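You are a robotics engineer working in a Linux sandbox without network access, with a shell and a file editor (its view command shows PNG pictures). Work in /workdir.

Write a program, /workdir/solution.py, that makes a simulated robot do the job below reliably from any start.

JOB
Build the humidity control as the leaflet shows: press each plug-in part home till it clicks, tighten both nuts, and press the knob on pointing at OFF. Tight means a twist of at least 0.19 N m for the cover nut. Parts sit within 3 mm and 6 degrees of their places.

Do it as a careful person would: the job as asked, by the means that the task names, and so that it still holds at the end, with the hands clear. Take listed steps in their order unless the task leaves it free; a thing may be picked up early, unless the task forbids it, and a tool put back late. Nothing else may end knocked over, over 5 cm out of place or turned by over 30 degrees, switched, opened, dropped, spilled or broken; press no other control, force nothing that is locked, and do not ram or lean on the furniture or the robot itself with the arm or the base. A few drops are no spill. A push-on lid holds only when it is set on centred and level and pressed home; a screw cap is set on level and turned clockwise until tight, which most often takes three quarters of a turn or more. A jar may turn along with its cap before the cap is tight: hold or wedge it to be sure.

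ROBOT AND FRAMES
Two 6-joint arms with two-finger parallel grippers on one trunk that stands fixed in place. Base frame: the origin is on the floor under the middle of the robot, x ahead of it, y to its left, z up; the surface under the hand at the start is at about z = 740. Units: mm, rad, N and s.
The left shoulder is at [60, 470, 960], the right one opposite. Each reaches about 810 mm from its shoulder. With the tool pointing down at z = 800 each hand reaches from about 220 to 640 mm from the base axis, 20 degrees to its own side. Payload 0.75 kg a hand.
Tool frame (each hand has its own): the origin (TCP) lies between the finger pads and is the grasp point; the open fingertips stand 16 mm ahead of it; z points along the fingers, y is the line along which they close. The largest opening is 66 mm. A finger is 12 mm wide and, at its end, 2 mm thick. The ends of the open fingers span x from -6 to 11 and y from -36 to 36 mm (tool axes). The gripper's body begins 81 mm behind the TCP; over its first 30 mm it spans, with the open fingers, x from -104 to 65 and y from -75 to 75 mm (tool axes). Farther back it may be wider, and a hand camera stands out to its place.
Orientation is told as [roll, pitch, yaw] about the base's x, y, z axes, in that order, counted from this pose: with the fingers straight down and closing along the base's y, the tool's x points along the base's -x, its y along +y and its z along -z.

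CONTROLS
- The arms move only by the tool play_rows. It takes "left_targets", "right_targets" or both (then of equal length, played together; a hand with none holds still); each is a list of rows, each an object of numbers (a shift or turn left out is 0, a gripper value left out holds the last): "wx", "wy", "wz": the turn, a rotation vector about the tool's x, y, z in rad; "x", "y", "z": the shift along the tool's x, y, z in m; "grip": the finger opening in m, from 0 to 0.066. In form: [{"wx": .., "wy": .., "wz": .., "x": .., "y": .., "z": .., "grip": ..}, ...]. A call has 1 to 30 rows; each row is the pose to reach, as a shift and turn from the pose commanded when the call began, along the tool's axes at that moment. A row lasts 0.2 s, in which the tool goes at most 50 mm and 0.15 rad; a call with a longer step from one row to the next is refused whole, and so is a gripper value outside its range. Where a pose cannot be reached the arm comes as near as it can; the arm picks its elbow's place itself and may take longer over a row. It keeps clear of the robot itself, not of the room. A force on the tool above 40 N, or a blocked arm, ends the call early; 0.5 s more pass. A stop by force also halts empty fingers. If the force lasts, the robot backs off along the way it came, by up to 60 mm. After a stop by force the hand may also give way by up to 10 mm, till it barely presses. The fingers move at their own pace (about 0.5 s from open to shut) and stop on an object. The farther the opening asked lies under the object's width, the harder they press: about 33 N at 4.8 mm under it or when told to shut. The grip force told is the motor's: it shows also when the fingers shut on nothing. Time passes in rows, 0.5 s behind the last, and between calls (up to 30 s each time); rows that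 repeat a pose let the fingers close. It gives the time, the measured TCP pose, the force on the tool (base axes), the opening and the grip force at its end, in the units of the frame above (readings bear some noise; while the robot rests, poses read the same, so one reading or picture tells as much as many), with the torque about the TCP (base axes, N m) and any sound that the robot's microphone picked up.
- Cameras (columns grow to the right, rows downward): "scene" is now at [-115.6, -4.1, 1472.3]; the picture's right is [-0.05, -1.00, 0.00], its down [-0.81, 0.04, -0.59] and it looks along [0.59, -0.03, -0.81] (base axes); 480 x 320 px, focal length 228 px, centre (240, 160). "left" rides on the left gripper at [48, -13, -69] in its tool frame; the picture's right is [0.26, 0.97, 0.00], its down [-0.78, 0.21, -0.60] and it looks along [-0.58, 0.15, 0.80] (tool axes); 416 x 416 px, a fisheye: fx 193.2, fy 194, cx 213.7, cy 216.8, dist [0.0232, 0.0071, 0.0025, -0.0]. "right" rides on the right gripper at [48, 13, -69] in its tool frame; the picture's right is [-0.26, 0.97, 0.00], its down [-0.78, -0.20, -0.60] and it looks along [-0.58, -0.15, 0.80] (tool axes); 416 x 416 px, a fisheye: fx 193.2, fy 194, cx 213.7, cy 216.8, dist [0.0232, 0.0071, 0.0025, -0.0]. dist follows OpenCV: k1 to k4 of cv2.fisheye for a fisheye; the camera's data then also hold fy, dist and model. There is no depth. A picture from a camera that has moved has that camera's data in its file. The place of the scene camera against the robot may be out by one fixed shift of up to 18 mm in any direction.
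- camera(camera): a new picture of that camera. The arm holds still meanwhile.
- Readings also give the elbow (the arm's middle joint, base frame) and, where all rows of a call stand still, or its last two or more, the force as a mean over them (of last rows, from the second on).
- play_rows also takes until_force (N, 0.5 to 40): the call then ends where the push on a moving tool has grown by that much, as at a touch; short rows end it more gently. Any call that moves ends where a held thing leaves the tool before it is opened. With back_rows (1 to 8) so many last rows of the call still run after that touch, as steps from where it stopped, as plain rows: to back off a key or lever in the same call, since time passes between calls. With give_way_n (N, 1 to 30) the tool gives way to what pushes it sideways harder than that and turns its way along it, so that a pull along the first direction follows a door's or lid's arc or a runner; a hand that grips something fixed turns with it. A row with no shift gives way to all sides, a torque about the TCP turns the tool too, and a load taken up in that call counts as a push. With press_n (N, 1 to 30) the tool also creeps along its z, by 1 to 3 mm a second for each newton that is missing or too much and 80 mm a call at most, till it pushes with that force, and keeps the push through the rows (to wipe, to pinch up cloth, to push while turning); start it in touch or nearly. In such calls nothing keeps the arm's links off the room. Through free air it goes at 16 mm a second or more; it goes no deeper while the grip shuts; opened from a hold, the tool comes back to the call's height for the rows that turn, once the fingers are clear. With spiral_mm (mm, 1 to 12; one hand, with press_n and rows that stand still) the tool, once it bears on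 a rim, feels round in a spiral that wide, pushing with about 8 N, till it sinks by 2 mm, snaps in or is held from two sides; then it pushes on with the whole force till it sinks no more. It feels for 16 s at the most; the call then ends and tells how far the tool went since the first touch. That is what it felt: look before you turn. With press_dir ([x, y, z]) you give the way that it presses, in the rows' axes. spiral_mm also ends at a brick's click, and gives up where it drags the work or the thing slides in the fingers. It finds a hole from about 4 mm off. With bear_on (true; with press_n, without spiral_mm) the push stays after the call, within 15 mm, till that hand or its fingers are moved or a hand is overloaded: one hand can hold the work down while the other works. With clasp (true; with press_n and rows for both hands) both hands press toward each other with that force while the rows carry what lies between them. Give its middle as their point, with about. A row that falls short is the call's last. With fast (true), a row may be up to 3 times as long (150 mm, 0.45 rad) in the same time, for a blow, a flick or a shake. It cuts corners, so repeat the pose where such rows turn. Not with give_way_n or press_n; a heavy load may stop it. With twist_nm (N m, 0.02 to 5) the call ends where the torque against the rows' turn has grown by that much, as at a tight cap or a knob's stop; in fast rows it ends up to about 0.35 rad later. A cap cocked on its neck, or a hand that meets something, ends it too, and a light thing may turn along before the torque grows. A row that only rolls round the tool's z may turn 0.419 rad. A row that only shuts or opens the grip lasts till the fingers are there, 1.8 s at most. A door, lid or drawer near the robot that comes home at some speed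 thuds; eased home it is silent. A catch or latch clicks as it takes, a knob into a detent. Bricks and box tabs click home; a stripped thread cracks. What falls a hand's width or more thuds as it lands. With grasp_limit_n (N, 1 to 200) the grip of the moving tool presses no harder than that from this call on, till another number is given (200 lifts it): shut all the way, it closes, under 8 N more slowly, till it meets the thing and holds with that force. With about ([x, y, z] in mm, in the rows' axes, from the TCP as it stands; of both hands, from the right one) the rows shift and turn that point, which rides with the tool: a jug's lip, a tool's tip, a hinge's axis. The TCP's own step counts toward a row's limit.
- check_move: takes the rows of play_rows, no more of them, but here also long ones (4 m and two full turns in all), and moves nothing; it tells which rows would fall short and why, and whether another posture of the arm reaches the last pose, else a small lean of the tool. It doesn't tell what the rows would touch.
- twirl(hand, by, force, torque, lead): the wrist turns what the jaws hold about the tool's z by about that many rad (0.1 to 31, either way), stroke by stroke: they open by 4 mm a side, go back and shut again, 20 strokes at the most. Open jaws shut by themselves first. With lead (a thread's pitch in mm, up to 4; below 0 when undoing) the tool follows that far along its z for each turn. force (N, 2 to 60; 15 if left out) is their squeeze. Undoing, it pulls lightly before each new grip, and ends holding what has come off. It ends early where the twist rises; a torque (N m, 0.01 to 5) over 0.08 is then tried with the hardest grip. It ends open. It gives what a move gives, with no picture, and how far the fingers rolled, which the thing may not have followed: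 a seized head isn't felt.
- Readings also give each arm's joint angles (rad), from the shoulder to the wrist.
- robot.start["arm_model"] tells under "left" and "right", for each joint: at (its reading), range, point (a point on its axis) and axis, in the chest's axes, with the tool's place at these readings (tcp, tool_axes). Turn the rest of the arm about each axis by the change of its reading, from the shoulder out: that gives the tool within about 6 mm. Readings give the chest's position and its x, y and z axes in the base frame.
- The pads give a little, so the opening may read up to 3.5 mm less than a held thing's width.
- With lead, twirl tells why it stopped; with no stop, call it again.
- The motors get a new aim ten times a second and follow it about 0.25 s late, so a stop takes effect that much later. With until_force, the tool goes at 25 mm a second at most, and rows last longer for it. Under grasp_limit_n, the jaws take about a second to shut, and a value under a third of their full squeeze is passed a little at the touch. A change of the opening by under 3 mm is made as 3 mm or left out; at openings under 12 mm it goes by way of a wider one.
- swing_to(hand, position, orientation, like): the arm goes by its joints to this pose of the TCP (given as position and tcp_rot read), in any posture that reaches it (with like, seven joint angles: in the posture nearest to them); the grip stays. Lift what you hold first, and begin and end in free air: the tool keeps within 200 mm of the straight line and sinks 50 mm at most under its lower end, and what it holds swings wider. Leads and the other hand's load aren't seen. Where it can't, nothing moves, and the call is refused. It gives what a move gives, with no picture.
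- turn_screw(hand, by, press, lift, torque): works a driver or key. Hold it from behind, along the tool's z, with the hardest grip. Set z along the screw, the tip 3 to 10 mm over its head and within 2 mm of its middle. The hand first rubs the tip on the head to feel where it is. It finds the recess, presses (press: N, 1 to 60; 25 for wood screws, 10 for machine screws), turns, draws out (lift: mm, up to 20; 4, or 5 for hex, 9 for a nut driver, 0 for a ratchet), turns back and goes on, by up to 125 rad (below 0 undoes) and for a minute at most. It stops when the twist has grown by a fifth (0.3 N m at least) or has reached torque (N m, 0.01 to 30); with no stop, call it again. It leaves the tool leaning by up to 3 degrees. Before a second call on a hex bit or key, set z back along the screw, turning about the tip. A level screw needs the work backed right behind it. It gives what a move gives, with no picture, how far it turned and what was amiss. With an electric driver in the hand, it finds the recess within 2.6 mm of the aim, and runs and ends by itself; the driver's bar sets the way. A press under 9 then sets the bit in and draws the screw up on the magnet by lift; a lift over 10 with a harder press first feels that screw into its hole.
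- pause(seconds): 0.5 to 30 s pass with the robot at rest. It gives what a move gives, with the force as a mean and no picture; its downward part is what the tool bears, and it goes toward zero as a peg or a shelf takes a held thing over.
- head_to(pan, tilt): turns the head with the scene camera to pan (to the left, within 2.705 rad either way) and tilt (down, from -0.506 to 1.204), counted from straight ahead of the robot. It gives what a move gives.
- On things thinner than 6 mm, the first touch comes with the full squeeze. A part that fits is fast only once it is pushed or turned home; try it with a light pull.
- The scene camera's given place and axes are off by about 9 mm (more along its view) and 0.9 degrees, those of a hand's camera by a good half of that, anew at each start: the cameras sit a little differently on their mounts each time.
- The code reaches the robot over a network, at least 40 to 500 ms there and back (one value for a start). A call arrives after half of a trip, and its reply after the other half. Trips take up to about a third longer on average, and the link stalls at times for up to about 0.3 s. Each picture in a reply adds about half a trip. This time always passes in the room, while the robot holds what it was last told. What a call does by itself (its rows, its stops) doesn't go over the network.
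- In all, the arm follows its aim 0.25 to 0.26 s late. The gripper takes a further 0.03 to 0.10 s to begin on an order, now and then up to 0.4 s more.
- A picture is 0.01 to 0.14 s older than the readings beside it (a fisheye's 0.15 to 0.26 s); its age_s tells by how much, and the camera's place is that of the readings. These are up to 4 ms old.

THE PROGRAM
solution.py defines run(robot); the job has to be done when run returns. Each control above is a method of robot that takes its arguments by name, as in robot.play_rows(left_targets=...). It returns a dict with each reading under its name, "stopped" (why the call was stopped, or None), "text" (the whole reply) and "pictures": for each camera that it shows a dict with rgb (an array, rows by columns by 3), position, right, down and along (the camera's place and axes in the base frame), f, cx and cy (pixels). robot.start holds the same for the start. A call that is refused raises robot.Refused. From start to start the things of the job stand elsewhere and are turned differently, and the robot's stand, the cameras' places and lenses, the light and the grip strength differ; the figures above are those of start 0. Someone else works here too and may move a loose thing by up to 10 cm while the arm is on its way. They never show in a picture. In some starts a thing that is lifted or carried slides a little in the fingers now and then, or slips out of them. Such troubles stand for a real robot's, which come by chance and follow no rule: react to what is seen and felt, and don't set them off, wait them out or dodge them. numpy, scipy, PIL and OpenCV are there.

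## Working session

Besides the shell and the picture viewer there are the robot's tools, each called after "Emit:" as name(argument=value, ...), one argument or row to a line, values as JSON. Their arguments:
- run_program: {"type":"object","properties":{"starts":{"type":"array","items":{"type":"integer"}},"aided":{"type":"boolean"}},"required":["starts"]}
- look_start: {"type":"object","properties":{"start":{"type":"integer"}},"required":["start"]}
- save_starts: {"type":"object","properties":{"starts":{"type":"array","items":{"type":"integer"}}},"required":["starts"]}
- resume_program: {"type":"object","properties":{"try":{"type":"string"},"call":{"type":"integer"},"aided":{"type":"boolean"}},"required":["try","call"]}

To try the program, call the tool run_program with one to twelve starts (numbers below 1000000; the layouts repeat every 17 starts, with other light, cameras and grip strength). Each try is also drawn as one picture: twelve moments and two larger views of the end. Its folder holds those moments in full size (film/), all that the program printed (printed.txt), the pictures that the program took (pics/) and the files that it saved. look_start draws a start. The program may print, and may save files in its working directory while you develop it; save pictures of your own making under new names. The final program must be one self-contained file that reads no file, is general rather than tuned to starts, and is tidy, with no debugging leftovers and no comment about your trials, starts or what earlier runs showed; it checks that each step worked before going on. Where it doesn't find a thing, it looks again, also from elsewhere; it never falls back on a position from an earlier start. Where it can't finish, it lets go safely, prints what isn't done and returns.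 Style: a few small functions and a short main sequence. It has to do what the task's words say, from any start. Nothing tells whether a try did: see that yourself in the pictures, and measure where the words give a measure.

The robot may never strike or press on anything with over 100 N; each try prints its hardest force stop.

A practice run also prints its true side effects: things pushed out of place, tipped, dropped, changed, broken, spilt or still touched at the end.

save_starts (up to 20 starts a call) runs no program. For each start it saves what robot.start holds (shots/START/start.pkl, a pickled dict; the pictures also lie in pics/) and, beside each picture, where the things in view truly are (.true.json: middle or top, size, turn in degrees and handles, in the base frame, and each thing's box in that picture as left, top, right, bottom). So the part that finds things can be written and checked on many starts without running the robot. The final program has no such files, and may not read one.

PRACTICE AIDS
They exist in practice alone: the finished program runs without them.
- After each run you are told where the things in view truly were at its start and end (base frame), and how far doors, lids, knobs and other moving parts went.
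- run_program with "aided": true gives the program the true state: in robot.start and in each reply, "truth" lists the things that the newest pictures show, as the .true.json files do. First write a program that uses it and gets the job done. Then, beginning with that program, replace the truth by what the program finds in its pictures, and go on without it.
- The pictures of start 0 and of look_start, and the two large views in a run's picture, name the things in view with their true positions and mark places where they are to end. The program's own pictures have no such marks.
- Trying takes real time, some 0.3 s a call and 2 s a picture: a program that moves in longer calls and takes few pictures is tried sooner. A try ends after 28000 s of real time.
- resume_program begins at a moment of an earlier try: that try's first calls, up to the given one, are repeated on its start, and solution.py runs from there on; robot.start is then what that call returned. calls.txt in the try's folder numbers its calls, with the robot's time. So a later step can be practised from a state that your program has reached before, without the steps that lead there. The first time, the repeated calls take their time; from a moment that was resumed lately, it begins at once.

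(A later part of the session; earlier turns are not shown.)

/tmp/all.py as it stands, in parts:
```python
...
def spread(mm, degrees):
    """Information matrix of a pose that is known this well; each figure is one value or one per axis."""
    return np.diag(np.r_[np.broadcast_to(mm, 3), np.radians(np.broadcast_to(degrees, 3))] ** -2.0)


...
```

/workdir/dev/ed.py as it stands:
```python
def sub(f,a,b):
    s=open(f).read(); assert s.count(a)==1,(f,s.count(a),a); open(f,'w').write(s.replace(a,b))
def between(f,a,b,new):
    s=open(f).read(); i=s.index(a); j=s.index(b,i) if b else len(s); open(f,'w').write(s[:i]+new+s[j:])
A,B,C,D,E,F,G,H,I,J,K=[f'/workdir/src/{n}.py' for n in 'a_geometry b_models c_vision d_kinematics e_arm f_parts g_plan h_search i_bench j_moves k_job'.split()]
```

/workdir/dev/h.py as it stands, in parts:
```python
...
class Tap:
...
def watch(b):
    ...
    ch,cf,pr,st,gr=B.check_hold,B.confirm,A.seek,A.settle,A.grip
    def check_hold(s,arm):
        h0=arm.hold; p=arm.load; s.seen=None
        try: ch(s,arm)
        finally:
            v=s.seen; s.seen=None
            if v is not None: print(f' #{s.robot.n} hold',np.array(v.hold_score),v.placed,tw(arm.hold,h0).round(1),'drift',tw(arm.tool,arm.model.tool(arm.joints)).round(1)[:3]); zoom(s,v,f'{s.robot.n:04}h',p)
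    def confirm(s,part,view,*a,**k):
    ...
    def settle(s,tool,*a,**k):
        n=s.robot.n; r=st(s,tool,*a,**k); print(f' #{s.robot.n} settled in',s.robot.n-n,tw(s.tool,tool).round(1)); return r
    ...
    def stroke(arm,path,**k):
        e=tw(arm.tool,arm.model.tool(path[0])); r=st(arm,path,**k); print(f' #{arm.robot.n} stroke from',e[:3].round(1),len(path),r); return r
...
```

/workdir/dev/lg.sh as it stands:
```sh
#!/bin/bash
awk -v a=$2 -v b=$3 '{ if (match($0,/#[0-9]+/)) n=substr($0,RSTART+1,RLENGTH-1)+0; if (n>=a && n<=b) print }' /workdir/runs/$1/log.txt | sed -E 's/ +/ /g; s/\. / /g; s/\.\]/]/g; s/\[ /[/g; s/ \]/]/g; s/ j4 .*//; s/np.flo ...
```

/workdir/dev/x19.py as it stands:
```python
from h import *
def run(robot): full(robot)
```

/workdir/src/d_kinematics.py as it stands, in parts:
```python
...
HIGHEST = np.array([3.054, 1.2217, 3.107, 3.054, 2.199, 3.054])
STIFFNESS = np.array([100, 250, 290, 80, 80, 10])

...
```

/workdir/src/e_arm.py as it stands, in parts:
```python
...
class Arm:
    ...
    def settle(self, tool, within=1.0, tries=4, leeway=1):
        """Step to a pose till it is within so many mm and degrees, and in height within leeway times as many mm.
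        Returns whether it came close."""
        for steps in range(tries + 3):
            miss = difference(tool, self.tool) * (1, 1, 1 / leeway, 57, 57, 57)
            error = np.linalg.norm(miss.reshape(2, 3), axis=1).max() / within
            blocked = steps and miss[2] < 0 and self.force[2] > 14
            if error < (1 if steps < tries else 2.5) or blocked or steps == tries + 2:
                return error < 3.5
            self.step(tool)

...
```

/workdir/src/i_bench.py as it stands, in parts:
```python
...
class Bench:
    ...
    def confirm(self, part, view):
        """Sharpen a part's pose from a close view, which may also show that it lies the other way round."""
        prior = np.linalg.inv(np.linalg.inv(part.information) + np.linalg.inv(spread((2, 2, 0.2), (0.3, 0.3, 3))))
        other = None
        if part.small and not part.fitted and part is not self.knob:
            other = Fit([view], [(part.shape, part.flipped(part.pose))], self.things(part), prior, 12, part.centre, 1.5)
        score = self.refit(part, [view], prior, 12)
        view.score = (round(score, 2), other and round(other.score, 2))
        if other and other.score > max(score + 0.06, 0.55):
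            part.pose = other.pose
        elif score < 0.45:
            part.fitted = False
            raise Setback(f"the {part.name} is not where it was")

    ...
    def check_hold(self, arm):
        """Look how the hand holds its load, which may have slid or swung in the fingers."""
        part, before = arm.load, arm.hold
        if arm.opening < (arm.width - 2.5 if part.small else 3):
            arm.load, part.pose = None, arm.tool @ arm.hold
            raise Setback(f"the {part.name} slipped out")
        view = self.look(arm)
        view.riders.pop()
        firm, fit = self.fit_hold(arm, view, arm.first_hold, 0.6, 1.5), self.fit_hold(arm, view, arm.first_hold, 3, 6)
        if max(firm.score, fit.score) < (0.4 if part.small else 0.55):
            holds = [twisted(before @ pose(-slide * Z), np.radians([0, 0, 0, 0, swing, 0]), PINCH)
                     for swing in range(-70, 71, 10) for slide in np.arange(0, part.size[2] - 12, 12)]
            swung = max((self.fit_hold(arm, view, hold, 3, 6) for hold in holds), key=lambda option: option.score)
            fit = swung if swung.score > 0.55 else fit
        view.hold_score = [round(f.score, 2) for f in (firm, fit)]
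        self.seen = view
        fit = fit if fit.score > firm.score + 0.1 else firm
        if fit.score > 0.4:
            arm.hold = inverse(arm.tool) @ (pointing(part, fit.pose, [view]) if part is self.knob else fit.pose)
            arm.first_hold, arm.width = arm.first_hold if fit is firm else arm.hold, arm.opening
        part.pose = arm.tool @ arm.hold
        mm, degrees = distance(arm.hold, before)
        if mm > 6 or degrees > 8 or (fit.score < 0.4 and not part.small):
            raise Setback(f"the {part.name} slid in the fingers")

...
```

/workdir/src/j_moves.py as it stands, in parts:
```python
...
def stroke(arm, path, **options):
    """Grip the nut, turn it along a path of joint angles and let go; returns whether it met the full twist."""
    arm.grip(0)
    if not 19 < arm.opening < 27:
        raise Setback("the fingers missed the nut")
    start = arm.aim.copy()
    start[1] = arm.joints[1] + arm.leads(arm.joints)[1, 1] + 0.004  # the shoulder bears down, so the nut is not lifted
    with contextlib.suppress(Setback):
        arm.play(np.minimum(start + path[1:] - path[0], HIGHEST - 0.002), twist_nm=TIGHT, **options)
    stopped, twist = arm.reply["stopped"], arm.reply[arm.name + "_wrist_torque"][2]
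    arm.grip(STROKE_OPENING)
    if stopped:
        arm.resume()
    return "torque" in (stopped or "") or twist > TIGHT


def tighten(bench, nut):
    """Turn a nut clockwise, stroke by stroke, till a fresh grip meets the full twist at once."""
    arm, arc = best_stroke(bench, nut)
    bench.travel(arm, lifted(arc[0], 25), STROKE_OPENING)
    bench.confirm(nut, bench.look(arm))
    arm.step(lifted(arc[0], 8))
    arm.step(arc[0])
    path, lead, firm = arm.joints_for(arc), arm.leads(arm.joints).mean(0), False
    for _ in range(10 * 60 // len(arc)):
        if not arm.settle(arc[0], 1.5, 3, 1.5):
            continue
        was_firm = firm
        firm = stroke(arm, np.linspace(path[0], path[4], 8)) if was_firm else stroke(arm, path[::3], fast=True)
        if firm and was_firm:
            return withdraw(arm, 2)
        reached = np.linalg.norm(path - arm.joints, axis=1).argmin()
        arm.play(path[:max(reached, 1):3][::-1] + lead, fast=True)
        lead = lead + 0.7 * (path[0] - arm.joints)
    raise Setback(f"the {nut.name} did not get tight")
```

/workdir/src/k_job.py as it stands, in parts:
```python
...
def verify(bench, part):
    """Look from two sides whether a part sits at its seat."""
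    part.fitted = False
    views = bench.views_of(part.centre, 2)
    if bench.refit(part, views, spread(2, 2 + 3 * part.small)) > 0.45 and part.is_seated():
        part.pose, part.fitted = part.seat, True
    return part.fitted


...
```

```bash
cd /workdir/dev; for r in 028 030 031 032; do echo "== $r"; grep -E "M\[" ../runs/${r}_start13/log.txt | cut -c1-160 | tail -22; done
```

```text
== 028
stroke 0 turned 59 total 59 #637 t1046 tcp[48.1 89.1 84.3] e[-3 16  9  0  4 10] F[-8.  6. -3.] M[-0.12 -0.08  0.06] op22.3
== 030
stroke 0 turned 150 total 150 #650 t1065 tcp[45.  87.1 83.2] e[ 2 18 12 -8  0  7] F[-9.  5.  0.] M[-0.11 -0.24  0.05] op23.8
stroke 1 turned 150 total 300 #656 t1080 tcp[44.2 86.7 83.7] e[  3   9  27  -7 -14   5] F[-7.  3. -5.] M[ 0.02 -0.11  0.06] op22.3
stroke 2 turned 150 total 450 #661 t1094 tcp[44.  85.3 83.8] e[ 4 14 19 -2 -8  4] F[-8.  4. -4.] M[-0.02 -0.2   0.04] op22.3
stroke 3 turned 150 total 600 #666 t1109 tcp[44.4 86.3 84.2] e[  3   9  27  -5 -14   9] F[-7.  3. -4.] M[-0.02 -0.14  0.08] op23.7
stroke 4 turned 150 total 749 #671 t1123 tcp[44.2 86.1 83.8] e[ 3 12 22 -4 -9  2] F[-8.  4. -4.] M[ 0.01 -0.2   0.05] op23.7
stroke 5 turned 151 total 900 #676 t1138 tcp[44.2 85.6 84.3] e[ 4 14 16 -4 -4 -3] F[-8.  4. -4.] M[-0.07 -0.28  0.08] op22.3
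stroke 6 turned 150 total 1050 #681 t1152 tcp[44.4 86.6 83.3] e[ 3 14 20 -7 -7  5] F[-8.  4. -5.] M[-0.07 -0.16  0.06] op23.7
stroke 7 turned 150 total 1200 #686 t1166 tcp[44.4 86.6 83.4] e[ 3 14 18 -7 -5  2] F[-8.  5. -4.] M[-0.12 -0.24  0.06] op23.7
stroke 8 turned 150 total 1350 #692 t1182 tcp[44.6 86.6 82.8] e[  3  14  22  -7 -11   7] F[-7.  2. -6.] M[ 0.   -0.23  0.07] op22.3
stroke 9 turned 150 total 1500 #697 t1196 tcp[44.4 85.9 83.1] e[  3  14  21  -4 -10   9] F[-8.  3. -5.] M[ 0.   -0.11  0.06] op23.5
stroke 10 turned 150 total 1649 #703 t1212 tcp[44.3 86.4 82.7] e[  5  15  18 -12  -7  12] F[-8.  4. -4.] M[-0.09 -0.13  0.04] op23.7
stroke 11 turned 150 total 1799 #708 t1226 tcp[44.5 86.8 83.4] e[  5  14  18 -12  -6  12] F[-8.  4. -3.] M[-0.08 -0.14  0.08] op22.3
stroke 12 turned 150 total 1949 #713 t1241 tcp[44.6 86.9 83.1] e[ 2 16 17 -5 -4  4] F[-9.  4. -4.] M[-0.02 -0.14  0.06] op23.2
stroke 13 turned 149 total 2099 #719 t1256 tcp[44.9 87.1 82.6] e[  1  14  22  -4 -11   9] F[-8.  4. -4.] M[ 0.04 -0.18  0.11] op23.8
== 031
stroke 0 turned 123 total 123 #727 t1274 tcp[45.9 87.2 82.4] e[0 0 0 0 0 0] F[ 4. -2.  6.] M[ 0.06  0.17 -0.12] op22.3
1 -2.7 #734 t1285 tcp[46.7 86.7 85.4] e[-2 20 -7  3 19 52] F[ 4. -3.  2.] M[0.24 0.2  0.37] op23.7
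2 -9.2 #735 t1286 tcp[46.6 86.4 85.2] e[ -1  23 -11   1  23  45] F[ 3. -3.  2.] M[0.23 0.23 0.3 ] op23.7
3 -15.8 #736 t1286 tcp[47.7 86.9 85. ] e[-2 21 -7 -2 16 35] F[ 6. -4.  0.] M[0.22 0.24 0.18] op23.5
4 -22.6 #737 t1287 tcp[48.7 87.1 85.2] e[-3 20 -4 -5 10 23] F[ 8. -6.  0.] M[0.17 0.15 0.  ] op23.0
5 -28.4 #738 t1288 tcp[49.7 87.2 85.1] e[-4 22 -8 -6 11 25] F[ 7. -4.  1.] M[0.12 0.08 0.1 ] op22.3
6 -33.1 #739 t1289 tcp[49.5 87.1 85.1] e[-4 21 -7 -3  9 49] F[ 8. -6.  0.] M[0.14 0.12 0.35] op22.1
7 -38.1 #740 t1290 tcp[49.8 86.9 85.2] e[-5 19 -4 -1  5 65] F[ 8. -5. -0.] M[0.09 0.11 0.45] op22.3
8 -44.3 #741 t1290 tcp[50.3 86.6 85.2] e[-5 22 -9  0  8 60] F[ 7. -5.  0.] M[0.16 0.11 0.41] op22.3
9 -50.5 #742 t1291 tcp[51.2 86.  85.1] e[-5 22 -7 -4  1 61] F[ 9. -7.  0.] M[0.26 0.08 0.41] op22.8
10 -57.1 #743 t1292 tcp[51.8 85.6 85.4] e[-4 21 -5 -6 -6 51] F[12. -8. -0.] M[0.18 0.   0.35] op23.0
11 -64.5 #744 t1293 tcp[52.5 84.  86.4] e[-2 22 -9 -9 -8 31] F[ 13. -10.  -2.] M[ 0.08 -0.07  0.06] op21.0
12 -70.3 #745 t1294 tcp[52.6 82.6 86.4] e[  0  24 -14 -10  -6  37] F[ 15. -11.  -2.] M[ 0.13 -0.09  0.17] op20.3
13 -75.5 #746 t1294 tcp[52.4 81.9 87.3] e[  2  23 -14  -9  -7  51] F[ 13. -10.  -1.] M[ 0.05 -0.15  0.25] op19.9
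== 032
stroke from [-0.65  0.35  1.16] 8 False turned -126 #727 t1212 tcp[ 43.9 -85.8  81.7] e[ -8  -2  34  13 -20   0] F[-4. -7. -0.] M[ 0.36 -0.11  0.02] op22.3
stroke from [-0.74  0.55  1.02] 8 False turned -126 #731 t1218 tcp[ 44.9 -85.9  81.7] e[ -9   4  22  13 -13  -4] F[-4. -7.  0.] M[ 0.35 -0.13  0.01] op22.3
stroke from [-0.53 -0.52  1.05] 8 False turned -126 #735 t1224 tcp[ 44.4 -85.6  82.3] e[ -7   4  19  11 -11   0] F[-5. -8.  0.] M[ 0.36 -0.14  0.03] op22.3
stroke from [-0.98  0.26  1.  ] 8 False turned -126 #739 t1230 tcp[ 45.  -86.1  81.8] e[-10   2  26  14 -16  -3] F[-6. -7. -0.] M[ 0.34 -0.1   0.07] op22.3
stroke from [-0.26  0.62  0.67] 8 False turned -126 #743 t1236 tcp[ 45.1 -86.   81.4] e[ -8   4  24  11 -14  -3] F[-6. -7.  0.] M[ 0.34 -0.15  0.03] op22.3
stroke from [-0.34 -0.1   1.41] 8 False turned -126 #747 t1243 tcp[ 44.3 -85.7  82.2] e[-8  8 13 13 -5 -6] F[-6. -8.  0.] M[ 0.36 -0.17  0.  ] op22.3
stroke from [-1.24  1.32  1.02] 8 False turned -127 #751 t1249 tcp[ 45.2 -86.5  82. ] e[-10   5  19  12 -10  -2] F[-5. -7. -0.] M[ 0.34 -0.18  0.01] op22.3
stroke from [-0.16 -0.84  1.12] 8 False turned -126 #755 t1255 tcp[ 43.6 -85.6  81.8] e[ -6   4  22  11 -11   1] F[-6. -6. -0.] M[ 0.31 -0.12  0.03] op22.3
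stroke from [-1.02 -0.17  0.55] 8 False turned -126 #759 t1262 tcp[ 44.1 -85.6  81.5] e[-7  8 15 13 -7 -6] F[-6. -8.  0.] M[ 0.33 -0.13  0.01] op22.3
stroke from [-0.09 -0.05  1.16] 8 False turned -126 #763 t1268 tcp[ 44.4 -85.6  81.9] e[ -7   5  22  10 -11  -5] F[-5. -8. -0.] M[ 0.32 -0.02  0.03] op22.3
stroke from [-0.78  0.49  1.  ] 8 False turned -126 #767 t1275 tcp[ 44.5 -85.9  81.4] e[-9  8 16 13 -6 -8] F[-5. -9.  0.] M[ 0.27 -0.14  0.06] op22.3
stroke from [-0.59  0.15  1.51] 8 True turned -107 #771 t1281 tcp[ 45.3 -85.6  82. ] e[0 0 0 0 0 0] F[4. 6. 4.] M[-0.19  0.05 -0.48] op22.4
stroke from [-5.76 -2.26 -2.87] 8 False turned -23 #778 t1292 tcp[ 43.6 -92.   78. ] e[-10  29 -50  -4  39 -61] F[14. 10.  1.] M[-0.01  0.08  0.31] op22.1
stroke from [0.5  0.69 0.86] 8 True turned -25 #783 t1297 tcp[ 44.4 -87.5  79.8] e[0 0 0 0 0 0] F[-7. -4. -4.] M[-0.06 -0.31 -0.12] op22.5
stroke from [-0.3   0.74  2.62] 8 False turned -22 #789 t1305 tcp[ 45.1 -85.2  81.8] e[ -2   8 -23  16   5 -36] F[8. 7. 3.] M[-0.1   0.17  0.37] op22.3
stroke from [-0.92  0.38  1.87] 8 True turned -27 #793 t1310 tcp[ 44.  -83.5  83.1] e[0 0 0 0 0 0] F[-4. -3. -4.] M[ 0.02 -0.11 -0.01] op22.5
stroke from [ 0.3  -1.11  0.91] 8 False turned -22 #797 t1316 tcp[ 45.5 -86.   80. ] e[ -5  11 -23  20  18 -40] F[5. 4. 6.] M[-0.12  0.17  0.29] op22.3
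stroke from [ 0.06 -0.94  0.28] 8 True turned -28 #801 t1321 tcp[ 44.2 -85.6  80.4] e[0 0 0 0 0 0] F[-7. -6. -2.] M[ 0.02 -0.18 -0.03] op22.7
stroke from [-0.35  1.37  1.56] 8 False turned -22 #805 t1326 tcp[ 45.8 -83.1  81.7] e[ -3  12 -26  14   8 -34] F[8. 6. 4.] M[-0.08  0.22  0.3 ] op22.1
stroke from [-1.15  1.12  1.37] 8 True turned -29 #809 t1331 tcp[ 44.4 -82.5  82.5] e[0 0 0 0 0 0] F[-4. -3. -4.] M[ 0.1  -0.18 -0.07] op22.4
stroke from [-0.77 -1.01  1.42] 8 False turned -22 #813 t1337 tcp[ 44.5 -85.6  80.6] e[ -2   4 -11  13   5 -31] F[7. 6. 4.] M[-0.04  0.21  0.23] op22.3
stroke from [-0.38 -0.6   0.52] 8 True turned -30 #817 t1342 tcp[ 44.6 -84.5  80.9] e[0 0 0 0 0 0] F[-5. -5. -3.] M[ 0.09 -0.18 -0.03] op22.8
```

```bash
cd /workdir/dev; show(){ n=$(grep -n "$2" ../runs/046_start$1/log.txt | head -1 | cut -d: -f1); echo "== $1"; sed -n "$((n-$3)),$((n+$4))p" ../runs/046_start$1/log.txt | sed -E 's/ +/ /g; s/\. / /g; s/\.\]/]/g; s/\[ /[/g; s/ \]/]/g; s/ j4 .*//; s/np.float(64|32)//g' | cut -c1-150; }; show 220 "fell short" 6 6; show 217 "fell short" 5 5; show 213 "does not sit" 8 16; show 218 "left nut is not where" 10 8; show 218 "missed the nut" 8 6
```

```text
== 220
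 #700 grip [32.9] 32.8 moved [0.1 0.4 0.1]
TIME 1139 CK blue_plug call 703
blue plug: done
#703 PLAN grey plug right [-135 -181 6] tilts 30.0 60.0 pinch [0 0 16] [-0 1 0] cam up -0.9 o 37 sl 0.47 True
 #708 confirm grey plug ((0.9), (0.58)) True [-0.2 -0.2 0 -0 0 0.4]
 #709 {'right hand out of reach, approached as far as the arm can': "row 4 (row 4: the arm would meet the robot's body; short by 6.0 mm and 0.0 rad)"}
grey plug: the right arm fell short
 #712 grip [42.7] 42.8 moved [0.3 0.2 0.1]
#724 FOUND 3 views [('grey plug', [-135.0, -181.0, 6.0])]
#724 PLAN grey plug right [-135 -181 6] tilts 40.0 50.0 pinch [0 -0 16] [0 -1 0] cam up 0.8 o 37 sl 0.51 True
 #727 confirm grey plug ((0.85), (0.39)) True [0.4 0 0.2 -0 -0.8 -0.2]
 #731 settled in 1 [0.3 0.2 0.1 -0 0.1 -0.3]
 #732 grip [0] 26.9 moved [0.1 -0.5 -0.3]
== 217
TIME 834 CK green_plug call 481
green plug: done
#481 PLAN orange plug left [-146 -56 7] tilts 35.0 56.0 pinch [-0 -1 16] [-0 1 0.2] cam up -0.8 o 40 sl 0.36 True
 #485 confirm orange plug ((0.81), (0.59)) True [-0.3 -0.4 0.3 0 -0.1 0.2]
 #486 {'left hand out of reach, approached as far as the arm can': "row 3 (row 3: the arm would meet the robot's body; short by 5.0 mm and 0.0 rad)"} 
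orange plug: the left arm fell short
 #489 grip [46.7] 46.8 moved [0 -0.9 -0.4]
#502 FOUND 3 views [('orange plug', [-146.0, -56.0, 6.0])]
#502 PLAN orange plug left [-146 -56 6] tilts 35.0 56.0 pinch [-0 -1 21] [0 -1 -0.2] cam up 0.8 o 40 sl 0.37 True
 #506 confirm orange plug ((0.85), (0.41)) True [0.4 0 -0.1 0.4 -0.5 -0.4]
 #512 settled in 3 [0.4 -0.2 -0.9 -0 0.2 0.4]
== 213
 #90 settled in 1 [-0.7 0.3 -2.1 0.2 -0 -0.1]
 #93 settled in 3 [-0.4 0.8 -3.6 0.2 0.3 -0]
 #94 settled in 1 [-0.1 -0.3 -0.6 -0.1 0.2 0.1]
 #95 settled in 1 [0.4 0 0.2 -0.1 -0.1 -0.1]
 #96 push 3 [-1 1 6] went [-0.1 -0.2 -0.8 -0 0 -0] at [45.3 -0.2 12.4]
 #97 push 0 [-5 4 -1] went [0.1 -0.1 0 -0 -0 0] at [45.4 -0.2 12.4]
 #98 grip [30.1] 30.2 moved [0.5 0.1 0.1]
#108 VERIFY circuit board [-0.4 -0.2 2.7 -0.6 -0.4 -0.1]
circuit board: the circuit board does not sit at its place
 #110 grip [72] 66.0 moved [0 0.1 0.1]
#120 FOUND 3 views [('circuit board', [45.0, 0.0, 49.0])]
#127 VERIFY circuit board [0 0 0 0 0 0]
TIME 223 CK circuit_board call 127
circuit board: done
#127 PLAN red fuse left [-126 337 4] tilts 40.0 50.0 pinch [-2 -0 14] [0 1 -0] cam up -0.8 o 31 sl 0.37 True
 #131 confirm red fuse ((0.57), (0.55)) True [-0.6 -0.4 0.1 -0 -0.1 0.2]
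 #137 settled in 3 [1.1 0 2.2 -0.6 -0.1 -0.4]
 #138 grip [0] 20.9 moved [-0.4 -4.5 0.1]
 #141 hold [0.64 0.67] True [-0.1 0.7 -0.4 0.2 -1.8 0.3] drift [-0.7 0.1 -0.6]
#141 PLAN red fuse left held tilts 40.0 48.0 pinch [-4 -1 15] [-0 1 -0] cam up -0.7 o 30 sl 0.38 True
 #145 hold [0.72 0.7] True [0.9 -0.1 -1.5 -0.8 5.1 -0.5] drift [0.2 -0 0.4]
 #147 settled in 2 [-0.7 0.2 -1.9 0.3 0.5 0.1]
 #148 settled in 1 [-0.2 0.5 -0.9 0.3 0.1 0.1]
 #149 settled in 1 [-0.3 -0.3 0.4 0 -0 0]
 #150 hold [0.64 0.59] True [0 0 0 -0.1 0.2 -0.2] drift [0.4 -0.1 -0.4]
== 218
 #823 settled in 1 [-0.1 0 2.1 0.4 -0.3 -0.1]
 #824 settled in 1 [0.3 1 -0.7 0.4 -0 0.1]
 #825 push 3 [-3 -3 3] went [-0 0.4 -0.8 0.1 0 0.1] at [45.2 2 7.1]
 #826 push 0 [-2 -2 -2] went [-0.1 0.2 0.2 -0 -0.1 0] at [45.2 2.1 7.3]
 #827 grip [56.5] 56.5 moved [0.5 0.4 1.3]
#837 VERIFY cover [0 0 0 0 0 0]
TIME 1455 CK cover call 837
cover: done
#837 PLAN left nut right [-146 -317 7] tilts 50.0 50.0 pinch [0 0 8] [0.3 -1 0] cam up 0.8 o 34 sl 0.11 True
 #840 confirm left nut ((0.44), (0.32)) True [0 0 0 0 0 0]
left nut: the left nut is not where it was
 #842 grip [40] 39.9 moved [0.6 0 0.2]
#855 FOUND 3 views [('left nut', [-146.0, -317.0, 7.0])]
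#855 PLAN left nut right [-146 -317 7] tilts 50.0 50.0 pinch [0 0 8] [-0.7 0.7 -0] cam up 0.8 o 34 sl 0.11 True
 #860 confirm left nut ((0.49), (0.31)) True [-0.1 0.7 0.4 0.1 0.1 -0.6]
 #864 settled in 1 [0.7 -0 -0.8 -0.3 -0.3 -0.1]
 #865 grip [0] 23.7 moved [0.4 0.4 0.1]
 #868 hold [0.73 0.73] True [-0.2 -0.7 0.1 0.8 -0.7 0.7] drift [-0.2 -0 -0.3]
#868 PLAN left nut right held tilts 49.0 50.0 pinch [-0 0 7] [-0.7 0.7 0] cam up 0.8 o 33 sl 0.11 True
== 218
 #968 stroke from [0 0.7 0.6] 16 False
 #969 settled in 0 [-0.1 0.5 0.2 0.2 0.1 0]
 #970 grip [0] 22.3 moved [0.7 0.1 -0.1]
 #971 row 4 (left hand): the torque grew by the amount asked {} None
 #972 grip [37] 37.2 moved [0.3 -0.4 -0.1]
 #973 stroke from [-0.6 1 0.9] 16 True
 #977 settled in 3 [0.3 -1.6 4.9 -0.8 -0.9 -0.4]
 #978 grip [0] 0.0 moved [0.5 -0.7 3.5]
left nut: the fingers missed the nut
 #980 grip [6] 6.1 moved [-0.5 0.5 0.2]
 #986 confirm left nut ((0.79), None) True [0 0.1 -0.6 0.2 -0.1 -0]
 #988 settled in 0 [-0.5 -1 -1 -0.1 0.1 -0.1]
 #989 grip [0] 23.1 moved [-0 0.2 -0.8]
 #990 row 2 (left hand): the torque grew by the amount asked {} None
 #991 grip [37] 37.2 moved [-0.1 0.4 1.7]
```

```bash
cd /workdir/dev; cat > /tmp/e8.py <<'EOF'
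from ed import *
# nuts
sub(J,'''    return "torque" in (stopped or "") or twist > TIGHT
''','''    return "torque" in (stopped or "") or twist > TIGHT + WRIST_FRICTION
''')
sub(J,"stroke(arm, np.linspace(path[0], path[4], 8)) if was_firm","stroke(arm, path[:10]) if was_firm")
sub(J,"for _ in range(10 * 60 // len(arc)):","for _ in range(14 * 60 // len(arc)):")
sub(J,"if not arm.settle(arc[0], 1.5, 3, 1.5):","if not arm.settle(arc[0], 1.4, 3):")
sub(E,"return error < 3.5","return error < 2.5")
sub(D,"STIFFNESS = np.array([100, 250, 290, 80, 80, 10])","STIFFNESS, WRIST_FRICTION = np.array([100, 250, 290, 80, 80, 10]), 0.1")
# knob check
sub(K,"spread(2, 2 + 3 * part.small))","spread(2, (0.3, 0.3, 5) if part.small else 2))")
# debug hooks
sub(I,"        view.score = (round(score, 2), other and round(other.score, 2))\n","")
sub(I,"        view.hold_score = [round(f.score, 2) for f in (firm, fit)]\n        self.seen = view\n","")
sub('h.py','''        h0=arm.hold; p=arm.load; s.seen=None
        try: ch(s,arm)
        finally:
            v=s.seen; s.seen=None
            if v is not None: print(f' #{s.robot.n} hold',np.array(v.hold_score),''','''        h0=arm.hold; p=arm.load; seen.clear()
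        try: ch(s,arm)
        finally:
            v=seen[0][0] if seen else None
            if v is not None: print(f' #{s.robot.n} hold',np.round([x[1] for x in seen[:2]],2),''')
sub('h.py','''    def check_hold(s,arm):
''','''    seen=[]; fh,rf=B.fit_hold,B.refit
    def fit_hold(s,arm,view,*a):
        f=fh(s,arm,view,*a); seen.append((view,f.score)); return f
    def refit(s,part,views,*a):
        r=rf(s,part,views,*a)
        for v in views: v.score=round(float(r),2)
        return r
    B.fit_hold,B.refit=fit_hold,refit
    def check_hold(s,arm):
''')
EOF
PYTHONPATH=. python /tmp/e8.py; cd ../src; awk 'length>120{c[FILENAME]++} END{for(f in c) print f,c[f]}' *.py; awk 'length>120{print FILENAME":"FNR": "$0}' [a-f]_*.py
```

```text
i_bench.py 5
g_plan.py 6
a_geometry.py 1
b_models.py 2
j_moves.py 5
e_arm.py 3
d_kinematics.py 1
h_search.py 5
k_job.py 1
f_parts.py 3
a_geometry.py:184:             found.append(np.c_[colour, origin + rays * np.minimum(depth, 1e4)[:, None], normal * area][np.isfinite(depth)])
b_models.py:61:     foot = np.vstack([block(0, 0, depth - 4 - 2 * cut, width - 4 - 2 * cut, (1 - cut, FOOT), colour)[0] for cut in (0, 1)])
b_models.py:100:             box((-106, -30), (-24, 24), (-145, -92), BLACK), box((20, 67), camera[1] + np.array([-18, 18]), (-104, -62), BLACK)]
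d_kinematics.py:99:             self.values = self.values + self.covariance @ (np.einsum("nki,ni->k", pulls, misses) - self.prior * self.values)
e_arm.py:110:             slopes = np.kron(np.eye(2), self.model.base[:3, :3]) @ jacobian(self.sign, self.joints + way + self.model.offsets)
e_arm.py:122:         lead = np.select([way < -0.001, way > 0.001], [np.minimum(lead, backward_lead), np.maximum(lead, forward_lead)], lead)
e_arm.py:141:         aim = np.minimum(self.joints + way + np.select([way < -0.005, way > 0.005], leads, leads.mean(0)), HIGHEST - 0.002)
f_parts.py:71:     spots = [(Y, width, X * off, abs(off) / 5) for off in (0, 2.5, -2.5, 6, -6, 9.5, -9.5) if abs(off) < max(depth / 2 - 4, 3)]
f_parts.py:73:     pinches = [(side * axis, across, Z * level + off, cost + extra) for side in (-1, 1) for axis, across, off, cost in spots
f_parts.py:91:     pcb = Part("circuit board", pcb_shape(), BOARD_GREEN, grasps(pinches, leans), upright, 1, pose(Z * PCB_LEVEL), 70, 0.6)
```

```bash
cd /workdir && ls && wc -l src/*.py && cat solution.py | head -20 && awk 'length>120 {print FILENAME": "FNR}' src/*.py | wc -l
```

```text
bak
dev
pics
runs
shots
solution.py
src
start0
truth_all.txt
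v
  198 src/a_geometry.py
  106 src/b_models.py
  174 src/c_vision.py
  100 src/d_kinematics.py
  154 src/e_arm.py
  101 src/f_parts.py
  214 src/g_plan.py
  202 src/h_search.py
  255 src/i_bench.py
  279 src/j_moves.py
  137 src/k_job.py
 1920 total
import sys; sys.path.insert(0,'/workdir/dev')
from x19 import run
32
```

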